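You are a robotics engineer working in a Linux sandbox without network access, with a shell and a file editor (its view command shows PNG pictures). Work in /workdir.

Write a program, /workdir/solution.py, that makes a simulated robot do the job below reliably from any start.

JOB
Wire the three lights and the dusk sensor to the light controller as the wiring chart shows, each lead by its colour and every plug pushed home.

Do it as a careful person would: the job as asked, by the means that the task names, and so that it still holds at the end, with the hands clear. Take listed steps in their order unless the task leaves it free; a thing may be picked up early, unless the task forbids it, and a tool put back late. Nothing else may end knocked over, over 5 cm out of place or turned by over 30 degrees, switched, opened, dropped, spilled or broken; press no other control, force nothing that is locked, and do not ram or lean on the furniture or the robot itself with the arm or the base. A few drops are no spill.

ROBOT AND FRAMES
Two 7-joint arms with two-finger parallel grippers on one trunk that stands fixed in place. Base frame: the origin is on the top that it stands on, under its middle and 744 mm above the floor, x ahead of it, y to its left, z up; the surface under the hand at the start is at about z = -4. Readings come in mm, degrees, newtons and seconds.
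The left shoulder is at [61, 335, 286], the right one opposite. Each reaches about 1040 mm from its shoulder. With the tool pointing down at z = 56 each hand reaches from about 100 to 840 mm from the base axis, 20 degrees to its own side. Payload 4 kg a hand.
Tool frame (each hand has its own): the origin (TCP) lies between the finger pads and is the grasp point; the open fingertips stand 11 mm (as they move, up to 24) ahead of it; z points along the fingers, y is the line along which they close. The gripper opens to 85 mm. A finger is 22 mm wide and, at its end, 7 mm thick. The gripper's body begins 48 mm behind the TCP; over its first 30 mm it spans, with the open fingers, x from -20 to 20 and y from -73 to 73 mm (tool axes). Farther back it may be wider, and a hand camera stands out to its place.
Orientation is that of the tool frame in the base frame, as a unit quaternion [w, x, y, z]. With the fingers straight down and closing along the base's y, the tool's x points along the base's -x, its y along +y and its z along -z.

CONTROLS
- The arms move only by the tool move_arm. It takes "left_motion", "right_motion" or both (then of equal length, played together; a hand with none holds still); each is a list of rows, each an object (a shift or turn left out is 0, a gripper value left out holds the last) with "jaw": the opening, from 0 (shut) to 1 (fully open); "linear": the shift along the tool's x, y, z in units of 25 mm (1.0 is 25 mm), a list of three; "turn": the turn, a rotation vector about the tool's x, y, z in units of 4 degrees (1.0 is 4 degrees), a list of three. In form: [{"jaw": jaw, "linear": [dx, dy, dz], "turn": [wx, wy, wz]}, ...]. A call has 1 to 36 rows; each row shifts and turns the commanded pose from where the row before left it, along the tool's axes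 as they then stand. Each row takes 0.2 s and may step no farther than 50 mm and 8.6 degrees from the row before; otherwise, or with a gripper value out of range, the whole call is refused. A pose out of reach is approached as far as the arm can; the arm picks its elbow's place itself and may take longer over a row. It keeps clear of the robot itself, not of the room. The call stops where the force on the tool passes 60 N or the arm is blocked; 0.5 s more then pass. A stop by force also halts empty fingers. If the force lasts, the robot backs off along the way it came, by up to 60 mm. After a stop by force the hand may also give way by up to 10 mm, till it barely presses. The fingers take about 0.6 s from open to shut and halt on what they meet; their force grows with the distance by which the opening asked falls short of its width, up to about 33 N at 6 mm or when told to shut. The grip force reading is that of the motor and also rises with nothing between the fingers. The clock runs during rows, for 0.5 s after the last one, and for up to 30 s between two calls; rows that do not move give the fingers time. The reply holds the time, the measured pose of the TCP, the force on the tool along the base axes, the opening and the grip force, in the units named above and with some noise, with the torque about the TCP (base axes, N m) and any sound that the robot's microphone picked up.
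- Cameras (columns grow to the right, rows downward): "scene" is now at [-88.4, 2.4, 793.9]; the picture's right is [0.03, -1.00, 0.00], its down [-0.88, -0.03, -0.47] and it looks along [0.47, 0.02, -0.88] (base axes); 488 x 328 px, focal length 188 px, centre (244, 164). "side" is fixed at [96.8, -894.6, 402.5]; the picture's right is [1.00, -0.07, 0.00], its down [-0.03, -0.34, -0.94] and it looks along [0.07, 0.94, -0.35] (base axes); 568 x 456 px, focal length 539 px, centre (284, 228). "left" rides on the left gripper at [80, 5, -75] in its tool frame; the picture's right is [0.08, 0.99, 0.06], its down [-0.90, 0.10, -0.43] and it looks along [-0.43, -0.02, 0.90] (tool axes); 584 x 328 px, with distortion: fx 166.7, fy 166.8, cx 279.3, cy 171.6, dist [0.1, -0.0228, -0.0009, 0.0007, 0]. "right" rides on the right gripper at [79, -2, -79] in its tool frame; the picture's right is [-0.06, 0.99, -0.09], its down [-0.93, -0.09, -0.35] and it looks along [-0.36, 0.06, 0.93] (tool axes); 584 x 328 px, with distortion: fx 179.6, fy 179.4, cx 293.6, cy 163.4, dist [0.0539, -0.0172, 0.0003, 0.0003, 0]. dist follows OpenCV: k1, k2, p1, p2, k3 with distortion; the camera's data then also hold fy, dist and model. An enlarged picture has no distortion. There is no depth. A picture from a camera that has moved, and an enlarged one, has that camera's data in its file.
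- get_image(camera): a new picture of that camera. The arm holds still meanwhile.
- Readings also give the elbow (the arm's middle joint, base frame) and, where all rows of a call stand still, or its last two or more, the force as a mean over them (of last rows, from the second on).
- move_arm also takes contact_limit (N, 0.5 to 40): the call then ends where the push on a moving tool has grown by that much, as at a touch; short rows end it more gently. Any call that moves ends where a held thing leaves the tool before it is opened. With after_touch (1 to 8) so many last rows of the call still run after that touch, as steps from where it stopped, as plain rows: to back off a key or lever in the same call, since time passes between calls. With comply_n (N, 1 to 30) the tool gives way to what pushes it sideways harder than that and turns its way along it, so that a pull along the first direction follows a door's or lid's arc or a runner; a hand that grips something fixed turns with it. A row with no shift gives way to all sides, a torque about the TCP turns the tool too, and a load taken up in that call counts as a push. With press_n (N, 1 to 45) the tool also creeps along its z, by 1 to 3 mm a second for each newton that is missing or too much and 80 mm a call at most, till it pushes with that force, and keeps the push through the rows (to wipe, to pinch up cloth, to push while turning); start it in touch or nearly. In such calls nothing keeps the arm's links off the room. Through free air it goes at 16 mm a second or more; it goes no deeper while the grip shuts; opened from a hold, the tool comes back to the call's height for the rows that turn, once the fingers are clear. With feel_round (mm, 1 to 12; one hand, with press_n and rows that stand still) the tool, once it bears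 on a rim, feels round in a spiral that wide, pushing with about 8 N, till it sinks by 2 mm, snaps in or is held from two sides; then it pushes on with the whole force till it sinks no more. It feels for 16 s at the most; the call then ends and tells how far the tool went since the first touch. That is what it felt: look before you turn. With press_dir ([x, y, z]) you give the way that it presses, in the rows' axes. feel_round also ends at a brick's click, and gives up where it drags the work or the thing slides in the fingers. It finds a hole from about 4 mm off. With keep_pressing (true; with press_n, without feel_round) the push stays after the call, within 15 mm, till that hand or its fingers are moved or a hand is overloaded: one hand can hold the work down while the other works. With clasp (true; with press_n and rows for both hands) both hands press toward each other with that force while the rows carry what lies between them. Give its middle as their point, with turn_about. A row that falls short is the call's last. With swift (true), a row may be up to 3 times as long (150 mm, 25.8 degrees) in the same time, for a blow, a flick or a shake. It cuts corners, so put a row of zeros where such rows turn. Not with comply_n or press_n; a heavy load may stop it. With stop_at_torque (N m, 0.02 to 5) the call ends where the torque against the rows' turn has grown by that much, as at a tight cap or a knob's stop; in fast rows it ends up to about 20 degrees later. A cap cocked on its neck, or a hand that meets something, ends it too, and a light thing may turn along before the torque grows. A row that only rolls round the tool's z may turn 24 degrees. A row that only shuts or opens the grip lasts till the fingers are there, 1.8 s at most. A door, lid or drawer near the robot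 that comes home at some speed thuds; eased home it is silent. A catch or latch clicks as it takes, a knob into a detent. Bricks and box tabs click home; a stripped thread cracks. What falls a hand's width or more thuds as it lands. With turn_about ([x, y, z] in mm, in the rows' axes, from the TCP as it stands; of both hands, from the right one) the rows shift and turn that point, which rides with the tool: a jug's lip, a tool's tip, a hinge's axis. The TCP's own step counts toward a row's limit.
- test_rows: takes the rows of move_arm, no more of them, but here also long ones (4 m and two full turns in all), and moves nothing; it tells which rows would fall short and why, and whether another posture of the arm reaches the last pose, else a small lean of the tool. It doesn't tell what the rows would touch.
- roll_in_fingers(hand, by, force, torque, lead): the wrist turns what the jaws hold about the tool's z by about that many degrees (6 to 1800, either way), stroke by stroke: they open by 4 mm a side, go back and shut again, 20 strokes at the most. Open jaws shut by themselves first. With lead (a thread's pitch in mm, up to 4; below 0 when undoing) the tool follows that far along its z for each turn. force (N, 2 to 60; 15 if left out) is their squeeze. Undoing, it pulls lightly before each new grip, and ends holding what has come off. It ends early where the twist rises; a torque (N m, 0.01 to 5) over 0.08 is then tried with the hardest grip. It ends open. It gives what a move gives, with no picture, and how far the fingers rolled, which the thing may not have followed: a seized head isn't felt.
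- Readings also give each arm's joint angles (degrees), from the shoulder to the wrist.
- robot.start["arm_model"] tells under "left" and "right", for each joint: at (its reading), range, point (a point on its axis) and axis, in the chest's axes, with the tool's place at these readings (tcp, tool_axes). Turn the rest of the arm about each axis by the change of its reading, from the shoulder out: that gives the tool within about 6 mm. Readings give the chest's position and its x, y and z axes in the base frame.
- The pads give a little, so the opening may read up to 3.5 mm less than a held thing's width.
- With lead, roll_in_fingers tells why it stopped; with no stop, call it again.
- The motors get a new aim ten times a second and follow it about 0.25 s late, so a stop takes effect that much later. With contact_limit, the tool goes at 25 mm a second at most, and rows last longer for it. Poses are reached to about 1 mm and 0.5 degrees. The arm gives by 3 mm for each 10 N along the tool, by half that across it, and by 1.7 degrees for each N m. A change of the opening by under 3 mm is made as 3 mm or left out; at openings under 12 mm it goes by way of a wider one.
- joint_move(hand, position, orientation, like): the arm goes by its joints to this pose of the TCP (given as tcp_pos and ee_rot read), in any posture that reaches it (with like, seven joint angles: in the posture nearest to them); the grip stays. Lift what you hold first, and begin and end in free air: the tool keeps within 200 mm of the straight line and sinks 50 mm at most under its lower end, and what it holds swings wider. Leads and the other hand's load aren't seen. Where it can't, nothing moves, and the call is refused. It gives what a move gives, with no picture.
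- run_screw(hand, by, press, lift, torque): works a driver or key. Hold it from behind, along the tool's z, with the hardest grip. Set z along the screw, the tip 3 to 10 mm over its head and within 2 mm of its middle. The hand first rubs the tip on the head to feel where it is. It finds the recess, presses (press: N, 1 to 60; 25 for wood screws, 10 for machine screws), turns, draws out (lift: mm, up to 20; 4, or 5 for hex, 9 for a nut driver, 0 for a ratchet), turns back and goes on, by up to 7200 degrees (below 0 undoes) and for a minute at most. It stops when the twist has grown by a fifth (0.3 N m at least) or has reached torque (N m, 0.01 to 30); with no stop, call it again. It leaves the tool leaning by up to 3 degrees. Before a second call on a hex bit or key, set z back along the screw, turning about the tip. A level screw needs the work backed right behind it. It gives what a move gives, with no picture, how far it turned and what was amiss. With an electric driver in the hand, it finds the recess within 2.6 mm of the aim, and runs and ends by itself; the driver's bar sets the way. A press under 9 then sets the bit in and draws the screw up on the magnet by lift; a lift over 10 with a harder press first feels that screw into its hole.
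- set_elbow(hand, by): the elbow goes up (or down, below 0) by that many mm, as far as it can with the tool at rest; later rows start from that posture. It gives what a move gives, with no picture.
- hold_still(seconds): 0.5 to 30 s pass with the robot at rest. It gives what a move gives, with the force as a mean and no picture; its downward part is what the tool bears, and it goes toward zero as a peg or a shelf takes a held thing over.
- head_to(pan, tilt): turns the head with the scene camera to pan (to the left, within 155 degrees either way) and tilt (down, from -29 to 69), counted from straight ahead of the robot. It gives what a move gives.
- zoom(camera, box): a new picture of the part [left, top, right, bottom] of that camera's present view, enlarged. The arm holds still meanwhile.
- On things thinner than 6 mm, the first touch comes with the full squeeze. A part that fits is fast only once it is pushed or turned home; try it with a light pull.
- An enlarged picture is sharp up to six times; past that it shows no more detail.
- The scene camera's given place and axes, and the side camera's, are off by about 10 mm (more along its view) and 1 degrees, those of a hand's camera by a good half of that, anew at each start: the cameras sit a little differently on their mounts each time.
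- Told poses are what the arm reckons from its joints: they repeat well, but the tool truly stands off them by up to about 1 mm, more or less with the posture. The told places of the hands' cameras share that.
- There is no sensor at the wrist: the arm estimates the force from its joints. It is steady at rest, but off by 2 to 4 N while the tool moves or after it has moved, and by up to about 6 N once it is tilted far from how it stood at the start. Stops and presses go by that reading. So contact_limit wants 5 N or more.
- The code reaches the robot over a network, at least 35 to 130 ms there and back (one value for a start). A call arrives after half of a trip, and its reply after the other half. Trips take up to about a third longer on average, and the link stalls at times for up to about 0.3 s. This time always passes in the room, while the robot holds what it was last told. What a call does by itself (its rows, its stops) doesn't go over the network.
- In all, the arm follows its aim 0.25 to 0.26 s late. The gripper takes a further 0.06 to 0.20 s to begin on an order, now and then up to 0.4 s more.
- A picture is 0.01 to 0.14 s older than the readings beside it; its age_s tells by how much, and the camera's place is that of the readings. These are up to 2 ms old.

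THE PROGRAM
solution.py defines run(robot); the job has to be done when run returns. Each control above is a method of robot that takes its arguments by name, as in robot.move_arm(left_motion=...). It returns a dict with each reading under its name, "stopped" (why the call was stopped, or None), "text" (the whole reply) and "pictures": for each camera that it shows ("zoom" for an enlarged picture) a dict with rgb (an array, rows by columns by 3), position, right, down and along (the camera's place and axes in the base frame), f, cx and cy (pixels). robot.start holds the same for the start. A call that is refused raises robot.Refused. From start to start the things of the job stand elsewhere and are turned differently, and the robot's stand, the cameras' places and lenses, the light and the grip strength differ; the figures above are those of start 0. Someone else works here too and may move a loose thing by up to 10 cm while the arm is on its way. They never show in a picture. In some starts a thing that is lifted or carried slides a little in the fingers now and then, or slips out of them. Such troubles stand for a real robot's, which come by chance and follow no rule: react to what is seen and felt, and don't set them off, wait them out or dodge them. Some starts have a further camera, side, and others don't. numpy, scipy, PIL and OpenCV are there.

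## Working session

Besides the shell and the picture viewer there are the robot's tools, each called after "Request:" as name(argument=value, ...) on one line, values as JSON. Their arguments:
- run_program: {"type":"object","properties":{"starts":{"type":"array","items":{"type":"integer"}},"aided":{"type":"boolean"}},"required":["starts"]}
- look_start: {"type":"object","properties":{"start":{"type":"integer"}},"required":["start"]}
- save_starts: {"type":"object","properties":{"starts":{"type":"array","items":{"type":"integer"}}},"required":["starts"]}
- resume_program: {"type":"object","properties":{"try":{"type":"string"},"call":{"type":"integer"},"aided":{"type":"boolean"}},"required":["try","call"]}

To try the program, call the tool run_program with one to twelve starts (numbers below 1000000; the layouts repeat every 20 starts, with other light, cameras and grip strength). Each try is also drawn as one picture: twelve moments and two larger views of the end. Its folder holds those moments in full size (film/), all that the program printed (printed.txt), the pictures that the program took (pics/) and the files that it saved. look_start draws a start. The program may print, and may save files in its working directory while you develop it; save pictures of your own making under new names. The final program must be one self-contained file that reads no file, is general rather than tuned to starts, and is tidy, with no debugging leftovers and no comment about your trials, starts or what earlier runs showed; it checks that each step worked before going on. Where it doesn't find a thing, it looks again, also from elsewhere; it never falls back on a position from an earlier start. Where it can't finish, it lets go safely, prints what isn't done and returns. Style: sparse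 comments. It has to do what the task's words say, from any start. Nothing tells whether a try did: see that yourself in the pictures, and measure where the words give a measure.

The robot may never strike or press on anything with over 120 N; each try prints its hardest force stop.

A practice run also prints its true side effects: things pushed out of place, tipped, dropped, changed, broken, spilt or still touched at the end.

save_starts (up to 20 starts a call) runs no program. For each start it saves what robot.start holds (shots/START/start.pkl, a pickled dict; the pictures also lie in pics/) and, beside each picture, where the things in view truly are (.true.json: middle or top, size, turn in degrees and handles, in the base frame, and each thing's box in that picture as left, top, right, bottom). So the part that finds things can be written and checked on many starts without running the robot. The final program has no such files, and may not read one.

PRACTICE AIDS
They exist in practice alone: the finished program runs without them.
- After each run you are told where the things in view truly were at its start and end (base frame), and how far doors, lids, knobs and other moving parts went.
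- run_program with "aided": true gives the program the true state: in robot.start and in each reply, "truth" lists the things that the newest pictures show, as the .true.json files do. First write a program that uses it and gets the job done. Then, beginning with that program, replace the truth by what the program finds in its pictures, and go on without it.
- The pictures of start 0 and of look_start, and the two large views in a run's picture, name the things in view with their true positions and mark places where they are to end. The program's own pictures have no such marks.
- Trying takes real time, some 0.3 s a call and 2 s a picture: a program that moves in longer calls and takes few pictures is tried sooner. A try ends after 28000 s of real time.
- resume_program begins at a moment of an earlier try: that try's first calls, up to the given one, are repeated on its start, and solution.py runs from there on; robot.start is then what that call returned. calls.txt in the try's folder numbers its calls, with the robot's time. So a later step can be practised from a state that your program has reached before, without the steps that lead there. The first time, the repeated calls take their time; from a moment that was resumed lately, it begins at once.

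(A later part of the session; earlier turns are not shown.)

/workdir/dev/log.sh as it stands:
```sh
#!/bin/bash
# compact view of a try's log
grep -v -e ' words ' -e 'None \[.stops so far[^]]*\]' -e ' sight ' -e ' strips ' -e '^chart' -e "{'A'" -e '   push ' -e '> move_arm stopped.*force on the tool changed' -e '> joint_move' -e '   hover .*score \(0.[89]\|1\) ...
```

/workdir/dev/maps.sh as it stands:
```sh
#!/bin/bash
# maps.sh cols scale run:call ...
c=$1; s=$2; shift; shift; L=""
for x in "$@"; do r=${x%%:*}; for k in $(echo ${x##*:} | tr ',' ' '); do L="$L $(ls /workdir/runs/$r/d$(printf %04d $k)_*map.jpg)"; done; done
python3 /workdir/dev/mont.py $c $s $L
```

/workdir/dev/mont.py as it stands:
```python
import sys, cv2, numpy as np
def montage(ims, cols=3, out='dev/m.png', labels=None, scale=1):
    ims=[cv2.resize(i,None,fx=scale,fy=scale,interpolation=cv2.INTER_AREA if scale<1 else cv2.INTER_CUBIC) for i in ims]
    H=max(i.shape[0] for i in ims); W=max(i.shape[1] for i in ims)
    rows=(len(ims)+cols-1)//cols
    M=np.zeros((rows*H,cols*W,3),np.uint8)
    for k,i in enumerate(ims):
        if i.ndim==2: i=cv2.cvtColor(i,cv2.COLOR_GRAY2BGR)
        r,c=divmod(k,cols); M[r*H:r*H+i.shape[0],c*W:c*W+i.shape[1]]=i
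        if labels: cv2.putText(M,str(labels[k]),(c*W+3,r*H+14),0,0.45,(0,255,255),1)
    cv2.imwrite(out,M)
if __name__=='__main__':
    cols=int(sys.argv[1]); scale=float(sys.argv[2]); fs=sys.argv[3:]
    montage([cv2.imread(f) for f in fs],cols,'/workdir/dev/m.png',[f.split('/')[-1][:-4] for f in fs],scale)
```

```bash
cd /workdir && cat src/i_plans.py
```

```text
# ---------------------------------------------------------------- planning moves

@dataclass
class End:
    """An end of a lead: its loose plug if that was seen, the cord's run from it, and where wired leads lie on that."""
    colour: str
    socket: str
    partner: str
    plug: Plug
    run: np.ndarray
    covers: np.ndarray
    wrapped: float

    def snag(self, k, goals, paid_out=0):
        """How far a lead on top is dragged along when the run's point k is taken to a goal."""
        run, arc = self.run, arc_lengths(self.run)
        onward = goals[..., None, :] - run[self.covers]
        back = unit(run[np.where(self.covers < k, 0, -1)] - run[self.covers])
        free = np.abs(arc[self.covers] - arc[k]) + paid_out
        return (np.minimum((onward * back).sum(-1), length(onward) - free + 70) * (free > -35)).max(-1, initial=0)


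@dataclass
class Move:
    """Tool poses and postures, from hovering over a thing to the end of its way; grip is the tool in the thing's frame."""
    arm: Arm
    grip: tuple
    poses: list
    cost: float
    postures: np.ndarray
    plug: Plug = None

    @property
    def spot(self):
        return compose(self.poses[1], inverse(self.grip))[0]


def grip_on(thickness, tilt, flip, lean=0):
    """A grip from above, tilted back and leaning aside, with the fingers' lowest corner just over the table."""
    R = spin(X, lean) @ spin(Y, -tilt) @ DOWN @ spin(Z, flip)
    corner = np.abs(R[2, :2]) @ [11, thickness / 2 + 11]
    return (1.6 + corner - thickness / 2) * Z - finger_reach(thickness) * R[:, 2], R


def hovering(pose):
    """The pose drawn back so that the hand's camera sees past the fingers."""
    return pose[0] + pose[1] @ [-25, 0, -90], pose[1]


def sweep(keys, grip, step):
    """Tool poses that take a held thing through keys of place, yaw and roll."""
    keys = np.array(keys)
    counts = np.maximum(length(np.diff(keys[:, :3], axis=0)), 3 * length(np.diff(keys[:, 3:], axis=0))) // step + 2
    states = np.vstack([keys[:1]] + [np.linspace(a, b, int(count))[1:] for a, b, count in zip(keys, keys[1:], counts)])
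    return compose((states[:, :3], spin(Z, states[:, 3]) @ spin(X, states[:, 4])), grip)


class Planner:
    """Works out moves that both keep clear of everything and suit one of the arms."""

    def __init__(self, site):
        self.site, self.rig = site, site.rig
        self.random = np.random.default_rng(0)
        self.litter, self.shunned, self.pads, self.known = [], [], {}, {}

    def avoid(self, plugs):
        self.litter = [(plug.middle, plug.turn.T, plug.width * np.array([1.2, 0.5, 0.5]) - 4) for plug in plugs]
        self.known = {}

    def setbacks(self, point):
        """How many moves that began about here have failed."""
        return sum(length(point - spot) < 20 for spot in self.shunned)

    def clearance(self, p, R):
        room = self.rig.room
        return self.rig.hand_clearance(p, R, 28, Space(room.balls, room.boxes + self.litter)).min()

    def fetching(self, keys, grip, whim=0):
        """The move that takes a thing through the keys and leaves it, or None."""
        ends = sweep(keys[:1], grip, 15), sweep(keys[-1:], grip, 15)
        parts = *ends, *map(hovering, ends), sweep(keys, grip, 15)
        arms = [arm for arm in self.rig.arms.values() if all(arm.kin.spans(*part) for part in parts)]
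        if not arms or any(self.clearance(*part) < 3 for part in parts):
            return None
        poses = list(zip(*sweep(keys, grip, 46)))
        poses = [hovering(poses[0]), *poses, hovering(poses[-1])]
        move = min((Move(arm, grip, poses, *arm.thread(poses)) for arm in arms), key=lambda move: move.cost + whim * self.random.random())
        return move if move.cost < 130 + whim else None

    def touching(self, table):
        """A move down to a bare spot of the table."""
        spots = self.site.bench.at(*np.mgrid[-260:-50:20, -300:301:20]).reshape(-1, 3)
        bare = np.minimum(table.elbow_room(None, spots), table.read(ndimage.distance_transform_edt(table.seen), spots))
        bare = np.min([bare] + [length(spots - plug.middle) - 20 for plug in table.plugs], 0)
        for spot, yaw in itertools.product(sorted(spots[bare > 24], key=lambda spot: length(spot - self.site.bench.at(-130))), (0, 90, 270)):
            if move := self.fetching([[*spot + 8 * Z, heading(self.site.bench.inward) + yaw, 0]], grip_on(0, 0, 0)):
                return move
        raise Trouble('no bare spot of the table is in reach')

    def crossings(self, arm, start, end, grip, room, anchor):
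        """Yields keys from one to another that stay in front of the fittings, off the stand and within the cord's reach."""
        bench = self.site.bench
        lane = -50 - min(length((end - start)[:2]) / 5, 40)
        for rise in np.linspace(0, 1, 200) ** 0.6 * 400:
            spread = min(rise / 140, 1)
            shares = np.sort(np.clip([[0.25], [0.75]] + spread * self.random.normal(0, [0.25, 0.7, 0.7], (2, 3)), 0, 1), 0)
            vias = start + shares[:, [0, 0, 0, 1, 2]] * (end - start)
            vias[:, :3] -= np.maximum(bench.local(vias[:, :3])[:, :1] - lane, 0) * bench.inward
            vias += spread * self.random.normal(0, [35, 35, 0, 10, 10], (2, 5))
            vias[:, 2] += rise * self.random.random() * self.random.uniform(0.5, 1, 2)
            keys = [start, *vias, end]
            p, R = sweep(keys, grip, 15)
            track = compose((p, R), inverse(grip))[0]
            if (arm.kin.spans(p, R) and bench.local(track)[:, 0].max() < max(bench.local(start[:3])[0] + 1, -25)
                    and (anchor is None or length(track - anchor).max() < max(length(track[0] - anchor) + 5, 420))
                    and not self.site.wrap_length(track) and self.rig.stand.distance(track * [1, 1, 0] + 80 * Z).min() > 12
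                    and self.clearance(p, R) > room):
                yield keys

    def entries(self, name, grip, lean):
        """The ways into a socket with a grip, the plug being rolled about its pin: roll, room, arm and keys."""
        socket, width = self.site.sockets[name], self.site.width
        for roll in range(-65, 66, 5):
            seat, gate = (np.array([*socket.at(-back), heading(socket.inward), roll - lean]) for back in (width, 1.6 * width + 9))
            over = gate + [*spin(socket.inward, roll) @ (32 * Z), 0, 0]
            way = sweep([over, gate, seat, over], grip, 20)
            arms = [arm for arm in self.rig.arms.values() if arm.kin.spans(*way)]
            if arms and (room := self.clearance(*way)) > 0.5:
                yield from ((roll, room, arm, [over, gate, seat]) for arm in arms)

    def suits(self, arm, keys, grip):
        """Whether an arm has postures for a short way."""
        way = arm.hand, np.array(keys).tobytes(), grip[1].tobytes()
        if way not in self.known:
            self.known[way] = np.isfinite(arm.thread(list(zip(*sweep(keys, grip, 46))))[0])
        return self.known[way]

    def plugging(self, end, whim):
        """A move that takes a plug to just in front of its socket, or None."""
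        plug, socket, partner = end.plug, self.site.sockets[end.socket], self.site.seated.get(end.partner)
        # The plug is turned the way that leaves the cord in an open loop.
        outward = heading(socket.inward) + 90 * np.sign(-socket.local(self.site.sockets[end.partner].origin)[1])
        first = np.array([*plug.middle, outward + wrap(heading(plug.pin) - outward), 0])
        lifted = first + [0, 0, 45, 0, 0]
        options = []
        for tilt, flip, lean in itertools.product(range(0, 41, 5), (0, 180), (0, -8, 8)):
            grip, shape = grip_on(self.site.width, tilt, flip, lean), (end.socket, tilt, flip, lean)
            rise = sweep([first, lifted], grip, 46)
            arms = [arm for arm in self.rig.arms.values() if arm.kin.spans(*rise) and arm.kin.spans(*hovering(rise))]
            if arms and (below := min(self.clearance(*rise), self.clearance(*hovering(rise)))) > 2:
                if shape not in self.known:
                    self.known[shape] = list(self.entries(end.socket, grip, lean))
                for roll, room, arm, entry in self.known[shape]:
                    penalty = abs(tilt - 22) + flip / 6 + 0.6 * abs(roll) + 5 * abs(lean) + 12 * max(5 - room, 5 - below, 0)
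                    options += [(penalty + whim * self.random.random(), arm, flip, grip, min(room, below), entry)] * (arm in arms)
        best, tries = None, Counter()
        for penalty, arm, flip, grip, room, entry in sorted(options, key=lambda option: option[0]):
            kind = arm.hand, flip, entry[0][4] // 20
            if tries.total() > 20 or best and best.cost < penalty + 25 + 10 * tries.total():
                break
            if tries[kind] < 4 and self.suits(arm, [first, lifted], grip) and self.suits(arm, entry, grip):
                tries[kind] += 1
                for keys in itertools.islice(self.crossings(arm, lifted, entry[0], grip, min(room - 0.1, 8), partner and partner.tail), 3):
                    poses = list(zip(*sweep([first, *keys, *entry[1:]], grip, 46)))
                    poses.insert(0, hovering(poses[0]))
                    cost, postures = arm.thread(poses)
                    if cost < np.inf:
                        braced = arm.bracing(postures[-1], poses[-1], socket.inward, self.site.push)[-1]
                        cost += 6 * max(self.site.push - arm.strength(braced, socket.inward), 0)
                    if cost + penalty < (best.cost if best else np.inf):
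                        best = Move(arm, grip, poses[:-1], cost + penalty, postures[:-1], plug)
                        break
        return best

    def plugging_cost(self, end, place, yaw):
        plug = Plug(end.colour, np.append(place[:2], self.rig.table + self.site.width / 2), spin(Z, yaw), self.site.width)
        move = self.plugging(replace(end, plug=plug), 0)
        return min(move.cost, 200) if move else np.inf

    def launch_pads(self, end):
        """Places and yaws on the table from which a plug can be taken to its socket."""
        bench, key = self.site.bench, (end.socket, *self.site.seated)
        if key not in self.pads:
            spots = itertools.product(bench.at(*np.mgrid[-240:-79:80, -450:451:75]).reshape(-1, 3), heading(bench.inward) + np.arange(0, 360, 45))
            self.pads[key] = np.array([(*place, yaw) for place, yaw in spots if self.plugging_cost(end, place, yaw) < np.inf])
            dbg('  pads', end.socket, len(self.pads[key]))
        return self.pads[key]

    def holds(self, end, table):
        """Places along a lead where it can be taken, each with its worth and with the plug there, if any."""
        run, arc, seated = end.run, arc_lengths(end.run), self.site.seated
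        free = ndimage.minimum_filter1d(table.elbow_room(end.colour, run), 9)
        free = np.min([free] + [length(run - plug.middle) - 32 for plug in table.plugs], 0)
        plain = ndimage.maximum_filter1d(table.distance([end.colour], run), 7) < 4
        lying = (arc >= 150 * (end.socket in seated)) & (arc < arc[-1] - 150 * (end.partner in seated))
        holds = [(k, free[k], None) for k in np.flatnonzero(plain & (free > 8) & lying)[::4]]
        holds += [(k, table.elbow_room(end.colour, run[k]) - 10, plug)
                  for k in (0, len(run) - 1) for plug in table.plugs if length(plug.middle - run[k]) < 8]
        return [(k, 5 * min(room, 18) - 150 * self.setbacks(run[k]), plug) for k, room, plug in holds
                if arc[k] >= 1.1 * end.wrapped and self.setbacks(run[k]) < 2]

    def pulls(self, end, k, table, whim):
        """Ways to draw a lead from a place on it: worth, goal, swing, and where the plug then lies and points."""
        site, run, arc = self.site, end.run, arc_lengths(end.run)
        along, socket = unit(np.gradient(run, axis=0) * [1, 1, 0]), site.sockets[end.socket]
        choices = range(-120, 121, 15) if k else range(0, 360, 15), (60, 110, 170, 240, 320), (0,) if k else range(-135, 136, 45)
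        turn, far, swing = np.array(list(itertools.product(*choices))).T
        goals = run[k] + far[:, None] * apply(spin(Z, turn), along[k])
        # The plug follows the cord's run until the cord is straight.
        bend = np.searchsorted(arc, end.wrapped) if end.wrapped else max(k - 25, 0)
        gain, behind = length(goals - run[bend]) - (arc[k] - arc[bend]), unit((run[bend] - goals) * [1, 1, 0])
        reached, following = np.minimum(np.searchsorted(arc, gain), len(run) - 1), (gain < arc[bend])[:, None]
        places = np.where(following, run[reached], goals + arc[k] * behind)
        if k:
            swing = np.clip(wrap(heading(-behind.T) - heading(along[k])), -70, 70)
        yaws = heading(np.where(following, -along[reached], behind).T) if k else heading(-along[0]) + swing
        paid_out = np.where(end.covers < k, -gain[:, None], np.maximum(cdist(goals, run[end.covers]) - arc[end.covers] + arc[k], 0))
        worth = (np.where(gain < 1.2 * end.wrapped, gain - 1.2 * end.wrapped - 200, self.openness(places))
                 + 1.5 * np.minimum(table.elbow_room(end.colour, places), 40) - 0.15 * (far + arc[k]) - 0.3 * np.abs(swing)
                 - 8 * np.minimum(end.snag(k, goals), 40) - np.minimum(end.snag(0, socket.at(-35), paid_out), 100)
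                 - 0.1 * length(places - socket.at(-130)) - site.overhang(goals) + whim * self.random.random(len(far)))
        allowed = (site.bench.local(goals)[:, 0] < -65) & (site.overhang(goals) < 35) & (gain > 35)
        if end.partner in site.seated:
            allowed &= length(goals - run[-1]) < max(arc[-1], 480) - arc[k] - 50
        else:
            # A cord is stiff enough to push its other plug along.
            rest = run[-1] - run[k]
            pushed = goals + apply(spin(Z, swing), rest) if length(rest) < 200 else run[-1] + np.outer(np.maximum((goals - run[k]) @ unit(rest), 0), unit(rest))
            allowed &= site.overhang(pushed) <= max(site.overhang(run[-1]), 35)
        return zip(*[part[allowed] for part in (worth, goals, swing, places, yaws)])

    def towing(self, end, k, handle, goal, swing, grips, whim):
        """The move that takes a lead from a place on it to a goal, or None; grips keeps those found for each place."""
        if not end.wrapped and self.site.wrap_length(np.linspace(end.run[k], goal, 20)):
            return None
        first = np.array([*end.run[k], heading(handle.pin if handle else np.gradient(end.run, axis=0)[k]), 0])
        keys = [first, first + [0, 0, 45, 0, 0], *[[*goal + up * Z, first[3] + swing, 0] for up in (45, 12)]]
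        if k not in grips:
            grips[k] = self.grips_at(first, handle)
        move = next(filter(None, (self.fetching(keys, grip, whim) for grip in grips[k])), None)
        return move and replace(move, plug=handle)

    def best_draw(self, end, options, whim):
        """The best of the draws that can be made, and whether the plug can be plugged in after it."""
        best, top, sequels, grips, tries = (None, False), -np.inf, {}, {}, Counter()
        for worth, k, handle, goal, swing, place, yaw in sorted(options, key=lambda option: -option[0]):
            if worth < top + 45 or len(sequels) > 60:
                break
            move = tries[k] < (150 if handle else 25) and self.towing(end, k, handle, goal, swing, grips, whim)
            if not move:
                tries[k] += 1
                continue
            cell = tuple(np.round([*place[:2] / 50, yaw / 30]))
            if cell not in sequels:
                sequels[cell] = self.plugging_cost(end, place, yaw)
            worth -= 0.6 * min(sequels[cell], 300)
            if worth > top:
                best, top = (move, sequels[cell] < np.inf), worth
                dbg_note = ('draw', end.colour, end.socket, 'at', int(arc_lengths(end.run)[k]), 'P' if handle else 'C', self.site.bench.local(end.run[k])[:2].round(), '>', self.site.bench.local(goal)[:2].round(), 'swing', int(swing), 'worth', int(worth), 'to', self.site.bench.local(place)[:2].round(), 'then', int(min(sequels[cell], 300)), 'snag', int(end.snag(k, goal)), dbg_move(move), len(sequels))
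        dbg(*dbg_note) if best[0] else 0
        return best

    def drawing(self, end, table, whim):
        """A move that takes the lead by its cord or by a plug and leaves this end easier to plug in, or None."""
        options = [(worth + gain, k, handle, *pull) for k, worth, handle in self.holds(end, table) for gain, *pull in self.pulls(end, k, table, whim)]
        move, ready = self.best_draw(end, options, whim)
        if ready or not move or end.wrapped:
            return move
        pads = self.launch_pads(end)
        if not len(pads):
            return None
        lacks = [(length(pads[:, :3] - place) + np.abs(wrap(pads[:, 3] - yaw))).min() for *_, place, yaw in options]
        return self.best_draw(end, [(worth - 1.5 * lack, *rest) for (worth, *rest), lack in zip(options, lacks)], whim)[0]

    def clearing(self, end, table, rims, whim):
        """A move that takes up a wired lead's slack so that it no longer reaches the rims, or None."""
        run, arc, options = end.run, arc_lengths(end.run), []
        steps = np.vstack([spin(Z, np.arange(0, 360, 20)) @ (far * X) for far in (30, 55, 85, 120, 160)])
        anchors = np.searchsorted(arc, [45, arc[-1] - 45])
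        for k, worth, _ in self.holds(end, table):
            goals, spans = run[k] + steps, np.abs(arc[anchors] - arc[k])
            shortfall = (cdist(goals, rims)[..., None] + cdist(rims, run[anchors]) - spans).min((1, 2))
            worths = (worth + 3 * np.minimum(shortfall, 60) - 0.3 * length(steps) - 2 * end.snag(k, goals)
                      + whim * self.random.random(len(goals)))
            allowed = (cdist(goals, run[anchors]) < spans - 28).all(1) & (self.site.bench.local(goals)[:, 0] < -65)
            options += [(worth, k, goal) for worth, goal in zip(worths[allowed], goals[allowed])]
        grips = {}
        for worth, k, goal in sorted(options, key=lambda option: -option[0]):
            if move := self.towing(end, k, None, goal, 0, grips, whim):
                dbg('clear', end.colour, int(arc[k]), self.site.bench.local(run[k])[:2].round(), '>', self.site.bench.local(goal)[:2].round(), 'worth', int(worth), dbg_move(move))
                return move
        return None

    def openness(self, places):
        """How free and how well seen places on the table are; zero at best."""
        rig = self.rig
        lacks = [140 - rig.stand.distance(places + 80 * Z), 1.6 * (self.site.bench.local(places)[:, 0] + 100),
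                 0.15 * (320 - cdist(places, rig.posts[:2]).min(1)), 30 * rig.space(*HANDS).hides(rig.head.position, places),
                 2 * self.site.overhang(places)]
        return -np.maximum(lacks, 0).sum(0)

    def grips_at(self, key, plug):
        """A few grips by which an arm can lift a plug, or the cord, from a place."""
        shapes = itertools.product(*([(0, 15, -15, 30), (0, 180), (0, -8, 8, -16, 16, -24, 24)] if plug else [(0,), (0, 180), (0, -6, 6)]))
        grips = []
        for shape in sorted(shapes, key=lambda shape: abs(shape[0]) + 2 * abs(shape[2])):
            grip = grip_on(self.site.width if plug else 6, *shape)
            rise = [key, key + [0, 0, 45, 0, 0]]
            if len(grips) < 4 and abs(shape[0]) + 2 * abs(shape[2]) < 50 and self.clearance(*sweep(rise, grip, 46)) >= 3:
                grips += [grip] * any(self.suits(arm, rise, grip) for arm in self.rig.arms.values())
        return grips
```

```bash
cd /workdir && bash dev/log.sh 028_start277 170; ls runs/028_start277 | tail -20; tail -5 runs/028_start277/log.txt
```

```text
the left hand finds no place to look from
[81] snag B 0.0 False
[81] draw blue B at 550 P [-132 96] > [-95 333] s50 w-466 to [-263 -189] then 300 snag 0 r t-15 l0 c46 n11 h72 1
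[132] snag B 0.0 False
[132] draw blue B at 213 C [-183 12] > [-73 142] s-2 w-28 to [-173 -47] then 42 snag 0 l t0 l0 c18 n9 h70 1
[168] snag B 0.0 True
[168] try blue B plug l t20 l0 r-10 c56 n12 h88
[186] brace 36.0 37.68
[187] brace 37.74 41.03
[222] snag POST 0.0 True
[222] try blue POST plug r t25 l0 c46 n12 h89
[271] snag STEP 120.85 False
[271] draw red STEP at 209 C [-83 135] > [-68 77] s-1 w-89 to [-56 285] then 103 snag 0 l t0 l0 c27 n7 h70 1
[308] snag STEP 0.0 True
[308] try red STEP plug l t15 l-8 r8 c125 n12 h91
[357] snag A 0.0 False
[357] draw red A at 165 C [-86 -93] > [-102 76] s-4 w-57 to [-99 -89] then 26 snag 0 l t0 l6 c40 n9 h71 1
[396] snag A 23.2 True
[396] try red A plug l t25 l0 r5 c52 n12 h89
[446] snag SENSOR 0.0 False
[446] draw yellow SENSOR at 0 P [-65 -140] > [-146 9] s0 w-104 to [-146 9] then 159 snag 3 l t15 l8 c64 n9 h75 1
[481] snag SENSOR 0.0 True
[481] try yellow SENSOR plug r t25 l0 r30 c231 n28 h420
[522] > move_arm None ["right hand out of reach, approached as far as the arm can: row 1 (row 1: the arm would meet the robot's body; short by 14.0 mm and 1.0 degrees)"]
[522] ease right off [-1.9 18.2 37.5] 1.76 F [0.6 2.7 2 ] q [84.9 -93.1 6.9 124.6 24.6 105 110 ] plan None
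the right hand is held back
[554] snag SENSOR 0.0 False
[554] draw yellow SENSOR at 57 C [-170 36] > [-140 88] s-19 w13 to [-144 31] then 135 snag 0 l t0 l0 c19 n7 h70 2
[589] snag SENSOR 0.0 True
[589] try yellow SENSOR plug r t20F l-0 r55 c166 n26 h426
there is no room for the fingers
[614] snag SENSOR 0.0 False
[614] draw yellow SENSOR at 155 C [-203 24] > [-268 -65] s-20 w-3 to [-165 52] then 200 snag 0 l t0 l6 c93 n8 h71 1
[653] snag SENSOR 0.0 False
[653] draw yellow SENSOR at 116 C [-105 63] > [-77 116] s-30 w-18 to [-158 36] then 200 snag 0 l t0 l0 c16 n8 h70 1
another cord lies against the yellow one
[677] snag SENSOR 0.0 False
[677] draw yellow SENSOR at 140 C [-104 87] > [-257 12] s70 w-53 to [-143 31] then 200 snag 0 l t0 l0 c25 n10 h70 1
another cord lies against the yellow one
[701] snag SPOT 0.0 False
[701] draw white SPOT at 262 C [-81 -27] > [-89 213] s-11 w-146 to [-62 -49] then 147 snag 0 l t0 l0 c29 n11 h70 1
[736] snag SPOT 0.0 True
[736] try white SPOT plug l t15F l-0 r-40 c111 n12 h77
[755] held white score 0.67 fill 0.2 w 14.4 [-1.3 -0.8 -0.1] [-4.4 0.3 -0.3] true None
[755] hole 0.01 [-0 -2.1 1.9]
[756] > move_arm None ["left hand out of reach, approached as far as the arm can: row 2 (row 2: the arm would meet the robot's body; short by 8.0 mm and 4.0 degrees)"]
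[756] ease left off [-0.1 -5 -6.7] 4.74 F [-0.2 0.5 -0.7] q [84.4 52 -0.7 94.8 -67 -16.9 -18.7] plan None
[768] > move_arm  the arm was blocked
[768] pushed 26.35 short 7.31 snap 0 off [-6.5 -5.5] strength 31.81
[770] > move_arm None ["left hand out of reach, approached as far as the arm can: row 2 (row 2: the arm would meet the robot's body; short by 3.0 mm and 0.0 degrees)", 's
[771] > move_arm None ["left hand out of reach, approached as far as the arm can: row 1 (row 1: the arm would meet the robot's body; short by 3.0 mm and 0.0 degrees)", 's
[772] > move_arm None ["left hand out of reach, approached as far as the arm can: row 1 (row 1: the arm would meet the robot's body; short by 3.0 mm and 0.0 degrees)", 's
[773] > move_arm None ["left hand out of reach, approached as far as the arm can: row 1 (row 1: the arm would meet the robot's body; short by 3.0 mm and 0.0 degrees)", 's
[774] > move_arm None ["left hand out of reach, approached as far as the arm can: row 1 (row 1: the arm would meet the robot's body; short by 3.0 mm and 0.0 degrees)", 's
[775] > move_arm None ["left hand out of reach, approached as far as the arm can: row 1 (row 1: the arm would meet the robot's body; short by 3.0 mm and 0.0 degrees)", 's
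[776] > move_arm None ["left hand out of reach, approached as far as the arm can: row 1 (row 1: the arm would meet the robot's body; short by 3.0 mm and 0.0 degrees)", 's
[777] > move_arm None ["left hand out of reach, approached as far as the arm can: row 1 (row 1: the arm would meet the robot's body; short by 3.0 mm and 0.0 degrees)", 's
the left hand was stopped:  touch
[806] snag SPOT 0.0 True
[806] try white SPOT plug l t20F l-0 r-55 c137 n12 h73
[824] brace 31.75 34.13
[825] brace 34.65 38.69
[826] brace 39.13 46.59
[828] held white score 0.6 fill 0.33 w 14.67 [-0.2 -0.7 -0.3] [-2.9 0.2 -0.4] true None
[828] held white score 0.64 fill 0.37 w 15.26 [-1.9 -0.7 -6.5] [-1.2 6.2 -0.5] true None
the white plug sits badly in the fingers
[856] snag SPOT 0.0 False
[856] draw white SPOT at 542 P [-125 276] > [-170 317] s19 w-41 to [-85 -30] then 105 snag 0 r t0 l0 c24 n7 h71 1
[887] snag SPOT 0.0 False
[887] draw white SPOT at 492 C [-150 273] > [-127 328] s-23 w9 to [-87 -27] then 104 snag 0 r t0 l0 c31 n7 h70 1
[919] snag SPOT 0.0 False
[919] draw white SPOT at 439 C [-131 273] > [-144 332] s8 w35 to [-98 -18] then 98 snag 0 r t0 l0 c29 n7 h70 1
[953] snag SPOT 0.0 False
[953] draw white SPOT at 68 C [-110 9] > [-94 67] s-1 w57 to [-97 -1] then 105 snag 0 l t0 l0 c18 n7 h70 1
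[984] snag SPOT 0.0 True
[984] try white SPOT plug l t15F l8 r-63 c160 n12 h76
[1002] held white score 0.63 fill 0.2 w 14.83 [0.2 -0.9 -0.6] [-1.9 0.5 -1 ] true None
[1002] held white score 0.67 fill 0.47 w 15.31 [-2.8 -0.4 -1.8] [-3.1 -9.2 -0.4] true None
the white plug has slid too far in the fingers
[1030] snag SPOT 0.0 False
[1030] draw white SPOT at 0 P [-81 -5] > [-141 0] s0 w-75 to [-141 0] then 127 snag 0 l t0 l0 c34 n7 h71 2
[1060] snag SPOT 0.0 False
[1060] draw white SPOT at 541 P [-149 321] > [-202 351] s25 w-43 to [-126 27] then 108 snag 0 r t0 l0 c57 n7 h71 1
the white plug was not gripped well
d0984_124_views.pkl
d0984_125_map.jpg
d0987_126_hover.jpg
d0987_127_hover.pkl
d1002_128_held.jpg
d1002_129_held.pkl
d1002_130_held.jpg
d1002_131_held.pkl
d1030_132_views.pkl
d1030_133_map.jpg
d1033_134_hover.jpg
d1033_135_hover.pkl
d1060_136_views.pkl
d1060_137_map.jpg
d1063_138_hover.jpg
d1063_139_hover.pkl
log.txt
pics
printed.txt
solution.py
[1068 1698s]   grip 3.56 18.8 [0.2 0.  1.6] [0.2 0.  3.9]
the white plug was not gripped well
[1069 1699s]   > move_arm None ['stops so far: 1']
[1070 1702s]   > move_arm None ['stops so far: 1']
[1071 1706s]   > move_arm None ['stops so far: 1']
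```

```bash
cd /workdir && cat src/g_arm.py
```

```text
# ---------------------------------------------------------------- moving and looking

def pose_between(start, end, share):
    turn = Rotation.from_matrix(start[1].T @ end[1]).as_rotvec()
    return start[0] + share * (end[0] - start[0]), start[1] @ Rotation.from_rotvec(share * turn).as_matrix()


def angle_between(R0, R1):
    return np.degrees(Rotation.from_matrix(R0.T @ R1).magnitude())


def joint_line(start, end):
    return np.linspace(start, end, 3 + int(np.abs(end - start).max() / 1.5))


class Rig:
    """The robot, its latest readings and what is known of the room."""

    def __init__(self, robot):
        self.robot, self.state = robot, robot.start
        self.errors = {camera: np.zeros(6) for camera in CAMERAS}
        self.head = View.of('scene', robot.start['pictures']['scene'])
        self.arms = {hand: Arm(self, hand) for hand in HANDS}
        self.posts = np.array([arm.foot for arm in self.arms.values()] + [np.zeros(3)])
        self.stand = robot_stand(self.posts[:2])
        self.room = self.stand
        self.table = -4.0
        self.heard = ''

    def call(self, control, **arguments):
        try:
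            reply = getattr(self.robot, control)(**arguments)
        except self.robot.Refused as refusal:
            raise Refusal(f'{control} was refused: {refusal}') from None
        if 'left_tcp_pos' in reply:
            self.state = reply
        self.heard += ''.join(line for line in reply['text'].splitlines() if 'heard' in line)
        dbg_call(control, arguments, reply)
        return reply

    def space(self, *hands):
        """The room with the named arms standing in it."""
        return self.room.plus(*[self.arms[hand].balls() for hand in hands])

    def hand_clearance(self, p, R, gap, space):
        balls = hand_balls(p, R, gap)
        bulky = balls[..., 3] > 10
        return np.minimum(space.clearance(balls), np.where(bulky, balls[..., 2] - balls[..., 3] - self.table - 12, 99).min(-1))

    def true(self, view):
        return view.corrected(self.errors[view.camera])

    def eye(self, camera):
        """The camera as it stands now, without a new picture."""
        return self.true(self.arms[camera].camera.moved(*self.arms[camera].pose) if camera in HANDS else self.head)

    def enlarge(self, camera, middle, times):
        size = self.eye(camera).size
        half = size / np.clip(times, 1.1, 6) / 2
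        middle = np.clip(middle, half, size - half)
        reply = self.call('zoom', camera=camera, box=np.append(middle - half, middle + half).round(2).tolist())
        return View.of(camera, reply['pictures']['zoom'])

    def look(self, camera, points):
        """A picture, with the camera's data as told, that is enlarged to just hold the points."""
        eye = self.eye(camera)
        pixels = eye.project(points)
        return self.enlarge(camera, (pixels.min(0) + pixels.max(0)) / 2, (eye.size / np.ptp(pixels, axis=0)).min())

    def tiles(self, camera, pixels, times):
        """Overlapping enlarged pictures that cover the pixels."""
        size = self.eye(camera).size
        step = 0.85 * size / times
        pixels = pixels[((pixels > 0) & (pixels < size)).all(1)]
        views = []
        while len(pixels):
            band = pixels[pixels[:, 1] <= pixels[:, 1].min() + step[1]]
            corner = band.min(0)
            views.append(self.enlarge(camera, corner + step / 2, times))
            pixels = pixels[(pixels > corner + step).any(1)]
        return views

    def turn_head(self, target):
        ray = unit(target - self.head.position)
        self.call('head_to', pan=float(heading(ray)), tilt=float(min(np.degrees(np.arcsin(-ray[2])), 68.5)))
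        self.head = View.of('scene', self.call('get_image', camera='scene')['pictures']['scene'])


class Arm:
    """Plans and makes one arm's moves."""

    def __init__(self, rig, hand):
        self.rig, self.hand = rig, hand
        self.other = HANDS[1 - HANDS.index(hand)]
        self.kin = Kinematics(rig.state['arm_model'][hand], np.array(rig.state['chest position']))
        self.foot = self.kin.points[0] * [1, 1, 0]
        self.trail = []
        self.aim = self.pose
        self.camera = View.of(hand, rig.state['pictures'][hand]).moved(*inverse(self.pose))

    def reading(self, name):
        return np.array(self.rig.state[f'{self.hand}_{name}'], float)

    @property
    def q(self):
        return self.reading('joint angles')

    @property
    def gap(self):
        return float(self.reading('finger_gap'))

    @property
    def force(self):
        return self.reading('contact_force')

    @property
    def pose(self):
        return self.reading('tcp_pos'), Rotation.from_quat(np.roll(self.reading('ee_rot'), -1)).as_matrix()

    def balls(self):
        return np.vstack([*link_balls(self.kin.chain(self.q)[0]), hand_balls(*self.pose, self.gap)])

    def blinds(self):
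        """What may stand in the way of this hand's camera."""
        p, R = self.pose
        fingers = gripper_balls(self.gap)
        return self.rig.space(self.other).plus(np.column_stack([p + fingers[:, :3] @ R.T, fingers[:, 3] + 4]),
                                               *link_balls(self.kin.chain(self.q)[0]))

    def link_clearance(self, q, hand, space):
        """The links' distance from obstacles, from the table and from the balls of their own hand."""
        upper, fore = link_balls(self.kin.chain(q)[0])
        links = np.concatenate([upper[..., 3:, :], fore], -2)
        upper, hand = upper[..., None, :], hand[..., None, :, :]
        folded = (length(upper[..., :3] - hand[..., :3]) - upper[..., 3] - hand[..., 3]).min((-2, -1))
        return np.min([space.clearance(links), (links[..., 2] - links[..., 3]).min(-1) - 40, folded], 0)

    def leeway(self, q, space):
        """The room that postures have when they are passed through at speed."""
        hand = hand_balls(*self.kin.pose(q), self.gap)
        height = (hand[..., 2] - hand[..., 3]).min(-1) - self.rig.table - 50
        return np.min([space.clearance(hand), self.link_clearance(q, hand, space), height], 0)

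    def strain(self, q):
        """How awkward postures are: near a limit, with a straight wrist, twisted, or with the elbow low."""
        bends = np.abs(np.moveaxis(q, -1, 0))
        excess = [2 * (20 - self.kin.slack(q)), 2 * (22 - bends[5]), 1.5 * (bends[2] - 75), 0.7 * (bends[4] - 110)]
        return np.maximum(excess, 0).sum(0) + (710 - self.kin.chain(q)[0][..., 3, 2]) ** 2 / 1600

    def strength(self, q, way):
        """The hardest push along a direction that the joints keep up in these postures."""
        points, turns = self.kin.chain(q)
        levers = (apply(turns, self.kin.axes) * np.cross(points[..., 7:, :] - points[..., :7, :], way)).sum(-1)
        return 1000 / (np.abs(levers) / JOINT_TORQUES).max(-1)

    def bracing(self, start, pose, way, force):
        """Postures that swing the elbow round, with the tool at rest, to where the arm can push about this hard."""
        q = self.kin.postures(*pose, 0.25, 8)
        q = np.vstack([start, q[np.abs(q - start).max(1) < 90]])
        free = self.link_clearance(q, hand_balls(*pose, 30), self.rig.space(self.other)) > 12
        jumps = cdist(q, q, 'chebyshev')
        far, before = dijkstra((jumps + 5) * (jumps < 13) * free, indices=0, return_predecessors=True)
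        return q[way_back(before, np.argmax(np.minimum(self.strength(q, way), force) - far / 25))[::-1]]

    def thread(self, poses):
        """Cost and postures of the easiest way through close poses without a jump."""
        space = self.rig.space(self.other)
        cost, ways = np.zeros(1), self.q[None, None]
        for k, pose in enumerate(poses):
            q = self.kin.postures(*pose, 4, 7)
            jump = cdist(q, ways[:, -1], 'chebyshev')
            total = cost + (np.where(jump < 32, jump ** 2 / 150, np.inf) if k else jump / 15)
            q, total = (part[np.isfinite(total.min(1))] for part in (q, total))
            if not len(q) or (room := self.link_clearance(q, hand_balls(*pose, 30), space)).max() <= 4:
                return np.inf, None
            cost = (total.min(1) + 2 * (self.strain(q) + 2 * np.maximum(35 - room, 0)) / len(poses))[room > 4]
            ways = np.concatenate([ways[total.argmin(1)], q[:, None]], 1)[room > 4]
        return cost.min(), ways[cost.argmin(), 1:]

    def above(self, q):
        """Postures that raise the tool step by step from a posture."""
        p, R = self.kin.pose(q)
        steps = [q]
        for rise in (50, 110, 180, 260, 340):
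            options = self.kin.postures(p + rise * Z, R)
            if len(options):
                steps.append(options[np.argmin(length(options - steps[-1]) + self.strain(options))])
        return np.array(steps)[1:]

    def route(self, goal, margin):
        """Postures from here to the goal whose straight joins are free, or None."""
        space, start = self.rig.space(self.other), self.q
        ends = np.array([start, goal])
        tight = self.leeway(ends, space)

        def passable(a, b):
            line = joint_line(a, b)
            wanted = (np.minimum(tight - 4, 12) + 1.5 * cdist(line, ends, 'chebyshev')).min(1)
            return (self.leeway(line, space) > np.minimum(wanted, margin)).all()

        if passable(start, goal):
            return [goal]
        random = np.random.default_rng(0)
        vias = start + random.choice([0, 0.25, 0.5, 0.75, 1], (300, 1)) * (goal - start)
        vias[:, [1, 3]] = random.uniform([-25, 45], [35, 125], (300, 2))
        vias += random.normal(0, 1, vias.shape) * random.uniform(0, 40, (300, 1)) * [1, 0, 1, 0, 1, 1, 1]
        vias = np.vstack([*self.trail[-8:], self.above(start), self.above(goal), vias[self.kin.slack(vias) > 8]])
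        nodes = np.vstack([start, goal, vias[self.leeway(vias, space) > margin + 2][:140]])
        places = self.kin.pose(nodes)[0]
        cost = cdist(nodes, nodes, 'chebyshev') + 0.3 * cdist(nodes, nodes) + 0.1 * cdist(places, places) + 20
        sound = set()
        for _ in range(250):
            path = way_back(dijkstra(cost, indices=1, return_predecessors=True)[1], 0)
            if path[-1] != 1:
                break
            for a, b in zip(path, path[1:]):
                if (a, b) not in sound and not passable(nodes[a], nodes[b]):
                    alike = np.outer(*np.exp(-cdist(nodes[[a, b]], nodes) / 60))
                    cost += 30 * (alike + alike.T)
                    cost[a, b] = cost[b, a] = np.inf
                    break
                sound.add((a, b))
            else:
                return list(nodes[path[1:]])
        return None

    def hop(self, q, pose=None):
        p, R = pose or self.kin.pose(q)
        reply = self.rig.call('joint_move', hand=self.hand, position=p.tolist(), like=q.tolist(),
                              orientation=np.roll(Rotation.from_matrix(R).as_quat(), 1).tolist())
        dbg_hop(self, q, p)
        self.aim = self.pose if reply['stopped'] else (p, R)
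        if reply['stopped']:
            raise Trouble(f'the {self.hand} arm was stopped: {reply["stopped"]}')

    def join(self, start, end, pose=None):
        """Goes straight from one posture to another, in pieces that the robot accepts and does not bend."""
        p = self.kin.pose(joint_line(start, end))[0]
        if len(p) < 13:
            return self.hop(end, pose)
        if length(p - np.linspace(p[0], p[-1], len(p))).max() < 140 and p[:, 2].min() > min(p[0, 2], p[-1, 2]) - 30:
            with suppress(Refusal):
                return self.hop(end, pose)
            dbg('  refused', start, end)
        self.join(start, (start + end) / 2)
        return self.join((start + end) / 2, end, pose)

    def get_clear(self):
        """Slides the hand up and out of a tight place; tells whether something held it back."""
        space, (p, R) = self.rig.space(self.other), self.pose
        steps = 70 * np.vstack([Z, *[spin(Z, np.arange(0, 360, 45)) @ spin(X, slant) @ Z for slant in (35, 65)]])
        room = np.minimum(self.rig.hand_clearance(np.linspace(p + 0 * steps, p + steps, 8), R, self.gap, space), 40)
        for k in np.argsort(-room.mean(0) - steps[:, 2] / 10):
            if room[:, k].min() >= min(room[0, k], 5) and self.kin.spans(p + steps[k], R):
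                return bool(self.slide(p + steps[k], R, contact_limit=9))
        return False

    def travel(self, goal, pose=None):
        """Goes through free air to a posture."""
        if np.abs(goal - self.q).max() < 5 and pose is None:
            return
        for _ in range(2):
            if self.leeway(self.q, self.rig.space(self.other)) < 12:
                self.get_clear()
        way = self.route(goal, 25) or self.route(goal, 10)
        if not way:
            raise Trouble(f'the {self.hand} arm finds no free way')
        stops = [self.q] + way
        self.trail += stops
        for start, end in zip(stops, stops[1:-1]):
            self.join(start, end)
        self.join(stops[-2], goal, pose)

    def park(self):
        """Folds the arm up over its own foot, out of the way and out of the head camera's view."""
        signs = self.kin.signs
        shapes = [(swing, -15 * np.cos(np.radians(twist)), twist, 60, 0, 95, 0)
                  for swing in range(-160, 161, 20) for twist in (-60, 0, 60)]
        q = np.array(shapes) * signs
        q[:, [1, 3, 5]] *= signs[3]
        q[:, 6] = np.clip(self.q[6], -120, 120)
        q = q[self.leeway(q, self.rig.space(self.other)) > 15]
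        if not len(q):
            raise Trouble(f'the {self.hand} arm has no room to stand back')
        wanted = self.foot * [1, 1.35, 0] + [230, 0, 0]
        cost = np.abs(q - self.q).max(1) + length((self.kin.pose(q)[0] - wanted)[:, :2]) / 2 + np.abs(q[:, 2]) / 2
        self.travel(q[cost.argmin()])

    def rows(self, rows, **options):
        reply = self.rig.call('move_arm', **{f'{self.hand}_motion': rows}, **options)
        if reply['stopped'] or 'press_n' in options:
            self.aim = self.pose
        return reply['stopped']

    def slide(self, p, R=None, step=20, **options):
        """Moves the tool in a straight line; tells why it stopped early, if it did."""
        start = self.aim
        end = self.aim = p, start[1] if R is None else R
        count = int(np.clip(np.ceil(max(length(p - start[0]) / step, angle_between(start[1], end[1]) / 6)), 1, 36))
        turn = Rotation.from_matrix(start[1].T @ end[1]).as_rotvec(degrees=True) / count / 4
        shift = (p - start[0]) / count / 25
        return self.rows([{'linear': (shift @ pose_between(start, end, k / count)[1]).tolist(), 'turn': turn.tolist()}
                          for k in range(count)], **options)

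    def ease(self, pose):
        """Slides to a pose, ready to stop at a touch."""
        if stopped := self.slide(*pose, contact_limit=13):
            raise Trouble(f'the {self.hand} hand was stopped: {stopped}')
        dbg_ease(self, pose, None)
        if length(self.force) > 17 or length(self.pose[0] - pose[0]) > 12 or angle_between(self.pose[1], pose[1]) > 6:
            self.aim = self.pose
            raise Trouble(f'the {self.hand} hand is held back')

    def gets_through(self, poses):
        """Whether the arm, picking its own postures, is likely to pass these poses freely."""
        q, space = self.q, self.rig.space(self.other)
        for pose in poses:
            options = self.kin.postures(*pose, 2, -30)
            if not len(options) or length(options - q).min() > 55:
                return False
            q = options[length(options - q).argmin()]
            if self.kin.slack(q) < 8 or self.link_clearance(q, hand_balls(*pose, 30), space) < 25:
                return False
        return True

    def follow(self, poses, postures):
        """Carries what the fingers hold through poses, going back to the planned postures where that matters."""
        least = 0.6 * self.gap - 0.8
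        for k, (pose, posture) in enumerate(zip(poses, postures)):
            self.ease(pose)
            if self.gap < least:
                raise Trouble('the lead slipped out of the fingers')
            if 7 < np.abs(self.q - posture).max() < 70 and not self.gets_through(poses[k + 1:]):
                dbg('  resync', self.q, posture)
                with suppress(Refusal):
                    self.hop(posture, pose)

    def open_to(self, gap):
        if abs(gap - self.gap) > 2:
            self.rows([{'jaw': float(gap / 85)}, {}])

    def view_from(self, points, wanted, facing):
        """Brings the hand's camera near the wanted place, with points of a surface in plain sight."""
        target = points.mean(0)
        space, distance = self.rig.space(self.other), length(wanted - target)
        random = np.random.default_rng(0)
        places = wanted + random.normal(0, distance / 3, (150, 3)) * np.linspace(0, 1, 150)[:, None]
        places = places[(unit(places - target) @ facing > 0.4) & (length(places - target) > 125)]
        sight = unit([-0.14, 0, 1])
        in_tool = np.array([np.cross(Y, sight), Y, sight])
        options = []
        for place in sorted(places, key=lambda place: length(place - wanted)):
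            if len(options) > 40:
                break
            if space.hides(place, points).any():
                continue
            ahead = unit(target - place)
            side = unit(np.cross(ahead, [0.01, 0, 1]))
            turns = spin(ahead, np.arange(0, 360, 30)) @ np.array([np.cross(side, ahead), side, ahead]).T @ in_tool
            for R in turns:
                p = place - R @ self.camera.position
                q = self.kin.postures(p, R, 10, 8) if self.rig.hand_clearance(p, R, self.gap, space) > 15 else []
                if len(q) and len(q := q[(self.leeway(q, space) > 18) & (self.strain(q) < 40)]):
                    cost = (np.abs(q - self.q).max(1) / 2 + 2 * self.strain(q) + 200 * length(place - wanted) / distance
                            - 2 * np.minimum(self.leeway(q, self.rig.stand), 50))
                    options.append((cost.min(), q[cost.argmin()]))
        for _, q in sorted(options, key=lambda option: option[0])[:3]:
            try:
                return self.travel(q)
            except Trouble as trouble:
                print(trouble)
        raise Trouble(f'the {self.hand} hand finds no place to look from')
```

```bash
cd /workdir && bash dev/maps.sh 2 0.6 028_start277:81,446,481,701,736,1060 && cat src/h_site.py
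```

```text
# ---------------------------------------------------------------- getting to know the bench

def attempt(step, *arguments):
    """Runs a step that may fail, and tells whether it worked."""
    try:
        step(*arguments)
    except Trouble as trouble:
        print(trouble)
        return False
    return True


class Site:
    """Finds the controller, the chart and the sockets."""

    def __init__(self, rig):
        self.rig = rig
        self.bench = self.chart = None
        self.sightings, self.sockets, self.surveyed = [], {}, False
        self.seated, self.width, self.pushes = {}, 16.3, []

    @property
    def push(self):
        """The force that an arm should be good for, going by the plugs so far."""
        return max(self.pushes, default=28) + 9

    def survey(self):
        rig = self.rig
        if not attempt(self.find_controller):
            for arm in rig.arms.values():
                arm.slide(arm.foot + 310 * unit((arm.pose[0] - arm.foot) * [1, 1, 0]) + 520 * Z)
            rig.turn_head(300 * X)
            self.find_controller()
        self.furnish()
        for arm in rig.arms.values():
            attempt(arm.park)
        if not any(attempt(self.read_chart, left) for left in (0, 200, -200)):
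            raise Trouble('the chart was not read')
        rig.turn_head(self.bench.at(-100))
        self.find_sockets()

    def find_controller(self):
        rig = self.rig
        for share in itertools.product((0.5, 0.35, 0.65), repeat=2):
            strips = controller_strips(rig.enlarge('scene', share * rig.head.size, 2.8))
            if strips:
                strips = controller_strips(rig.enlarge('scene', rig.head.project(strips[0][1]), 3))
            dbg('strips', strips[:1])
            if strips and strips[0][0] < 1.3:
                _, middle, along = strips[0]
                inward = np.cross(Z, along) * np.sign(np.cross(Z, along) @ middle)
                self.bench = Frame(middle * [1, 1, 0] - 42 * inward + rig.table * Z, inward)
                return
        raise Trouble('the controller is not in view')

    def furnish(self):
        """Sets up what the arms keep clear of: the fittings, the zone behind them and the walls."""
        bench = self.bench
        boxes = [bench.box((start, 500), (-700, 700), (0, top)) for start, top in [(115, 130), (160, 210), (230, 310), (375, 2000)]]
        boxes += [bench.box((-900, 500), (645, 800), (0, 2000)), bench.box((-900, -720), (-1200, 800), (0, 2000))]
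        if self.surveyed:
            boxes.append(bench.box((0, 100), (-120, 120), (0, bench.local(self.sockets['A'].origin)[2] + 45)))
            for name, (top, *lamp) in SHAPES.items():
                socket = self.sockets[name]
                _, left, up = bench.local(socket.origin)
                boxes += [socket.box((0, 82), (-40, 40), (-up, top)), socket.box(*lamp), bench.box((-22, 0), (left - 12, left + 12), (0, 6))]
            boxes += [self.sockets[name].box((-46, 0), (-10, 10), (-10, 10)) for name in self.seated]
        else:
            boxes += [bench.box((-30, 115), span, (0, top)) for span, top in [((-440, -140), 215), ((-140, 140), 100), ((140, 440), 215)]]
        self.rig.room = Space(self.rig.stand.balls, self.rig.stand.boxes + boxes)

    def wrap_length(self, run):
        """How much cord from the run's start has to be drawn out from behind a post."""
        inward, left, _ = np.moveaxis((run[:, None] - self.rig.posts) @ self.bench.axes.T, -1, 0)
        behind = (inward[1:] < 0) & (left[1:] * left[:-1] <= 0)
        return arc_lengths(run)[1:][behind[:, behind.sum(0) % 2 == 1].any(1)].max(initial=0)

    def overhang(self, places):
        """How far places lie within the strip along the table's edges."""
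        inward, left, _ = np.moveaxis(self.bench.local(places), -1, 0)
        return np.maximum(np.maximum(-inward - 280, np.abs(left) - 520), 0)

    def read_chart(self, left):
        rig = self.rig
        rig.turn_head(self.bench.at(200, left, 100))
        wide = rig.look('scene', self.bench.corners((200, 330), (-380, 300), (60, 290)))
        bands = green_bands(wide, 250, 5)
        if not bands:
            raise Trouble('the chart is not in view')
        title = Frame(bands[0][1], self.bench.inward)
        half = bands[0][3] / 2 + 30
        self.chart = read_chart(rig.look('scene', title.at([30, 30, -130, -130], [-half, half] * 2, [30, 30, -230, -230])), title.inward)
        print('chart:', self.chart)

    def settle(self, sightings):
        self.rig.errors, front, holes, self.sightings = adjust(sightings, self.bench)
        self.sockets = {name: Frame(hole, front.inward) for name, hole in holes.items()}
        middle = front.local(holes['A'] / 2 + holes['D'] / 2)[1] if {'A', 'D'} <= set(holes) else 0
        self.bench = Frame(front.at(0, middle), front.inward)
        self.furnish()

    def sight(self, camera, left, names):
        front = Frame(self.bench.at(0, left, 40), self.bench.inward)
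        view = self.rig.look(camera, front.corners((-15, 15), (-120, 120), (-25, 50)))
        seen = sight_sockets(self.rig.true(view), front, 145, names)
        dbg('sight', camera, left, [name for name, _ in seen])
        if seen:
            self.settle(self.sightings + [Sighting(name, view, hole) for name, hole in seen])

    def align_head(self):
        """Sets the head's camera right by the sockets as the hands have found them."""
        self.rig.errors['scene'] = np.zeros(6)
        views = {left: self.rig.look('scene', self.bench.corners((-50, 50), (left - 150, left + 150), (0, 90))) for left in (260, 0, -260)}
        views = {name: views[min(views, key=lambda left: length(self.bench.at(0, left) - socket.origin))] for name, socket in self.sockets.items()}
        spotted = spot_sockets(views, self.sockets)
        names = {s.name for s in self.sightings if s.view.camera in HANDS}
        self.settle(spotted + [s for s in self.sightings if s.view.camera in HANDS or s.name not in names])

    def visit(self, arm, left, names, bearing, distance):
        points, outward = self.bench.at(-32, left + np.array([-60, 0, 60]), 70), -self.bench.inward
        arm.view_from(points, points[1] + distance * spin(Z, bearing) @ unit(Z + outward), outward)
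        self.sight(arm.hand, left, names)

    def sure(self):
        """Whether each socket was seen twice and each hand's camera has seen enough to be set right."""
        names, cameras = [s.name for s in self.sightings], [s.view.camera for s in self.sightings]
        return min(map(names.count, LETTERS + DEVICES)) >= 2 and min(map(cameras.count, HANDS)) >= 6

    def find_sockets(self):
        stations = [(260, DEVICES), (0, LETTERS), (-260, DEVICES)]
        for station in stations:
            self.sight('scene', *station)
        for bearing, (side, hand) in itertools.product((25, -10, 45), zip((1, -1), HANDS)):
            if self.sure():
                break
            arm = self.rig.arms[hand]
            for k, turn, distance in [(0, -side, 240), (1, 0, 320), (1, side, 180), (1, -side, 145), (2, -side, 210)]:
                attempt(self.visit, arm, *stations[::side][k], turn * bearing, distance)
            attempt(arm.park)
        if len(self.sockets) == 8 and sum(s.view.camera == 'scene' for s in self.sightings) < 7:
            self.align_head()
        if len(self.sockets) < 8:
            raise Trouble('not all sockets were found')
        self.surveyed = True
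        self.furnish()
        dbg_sockets(self)
```

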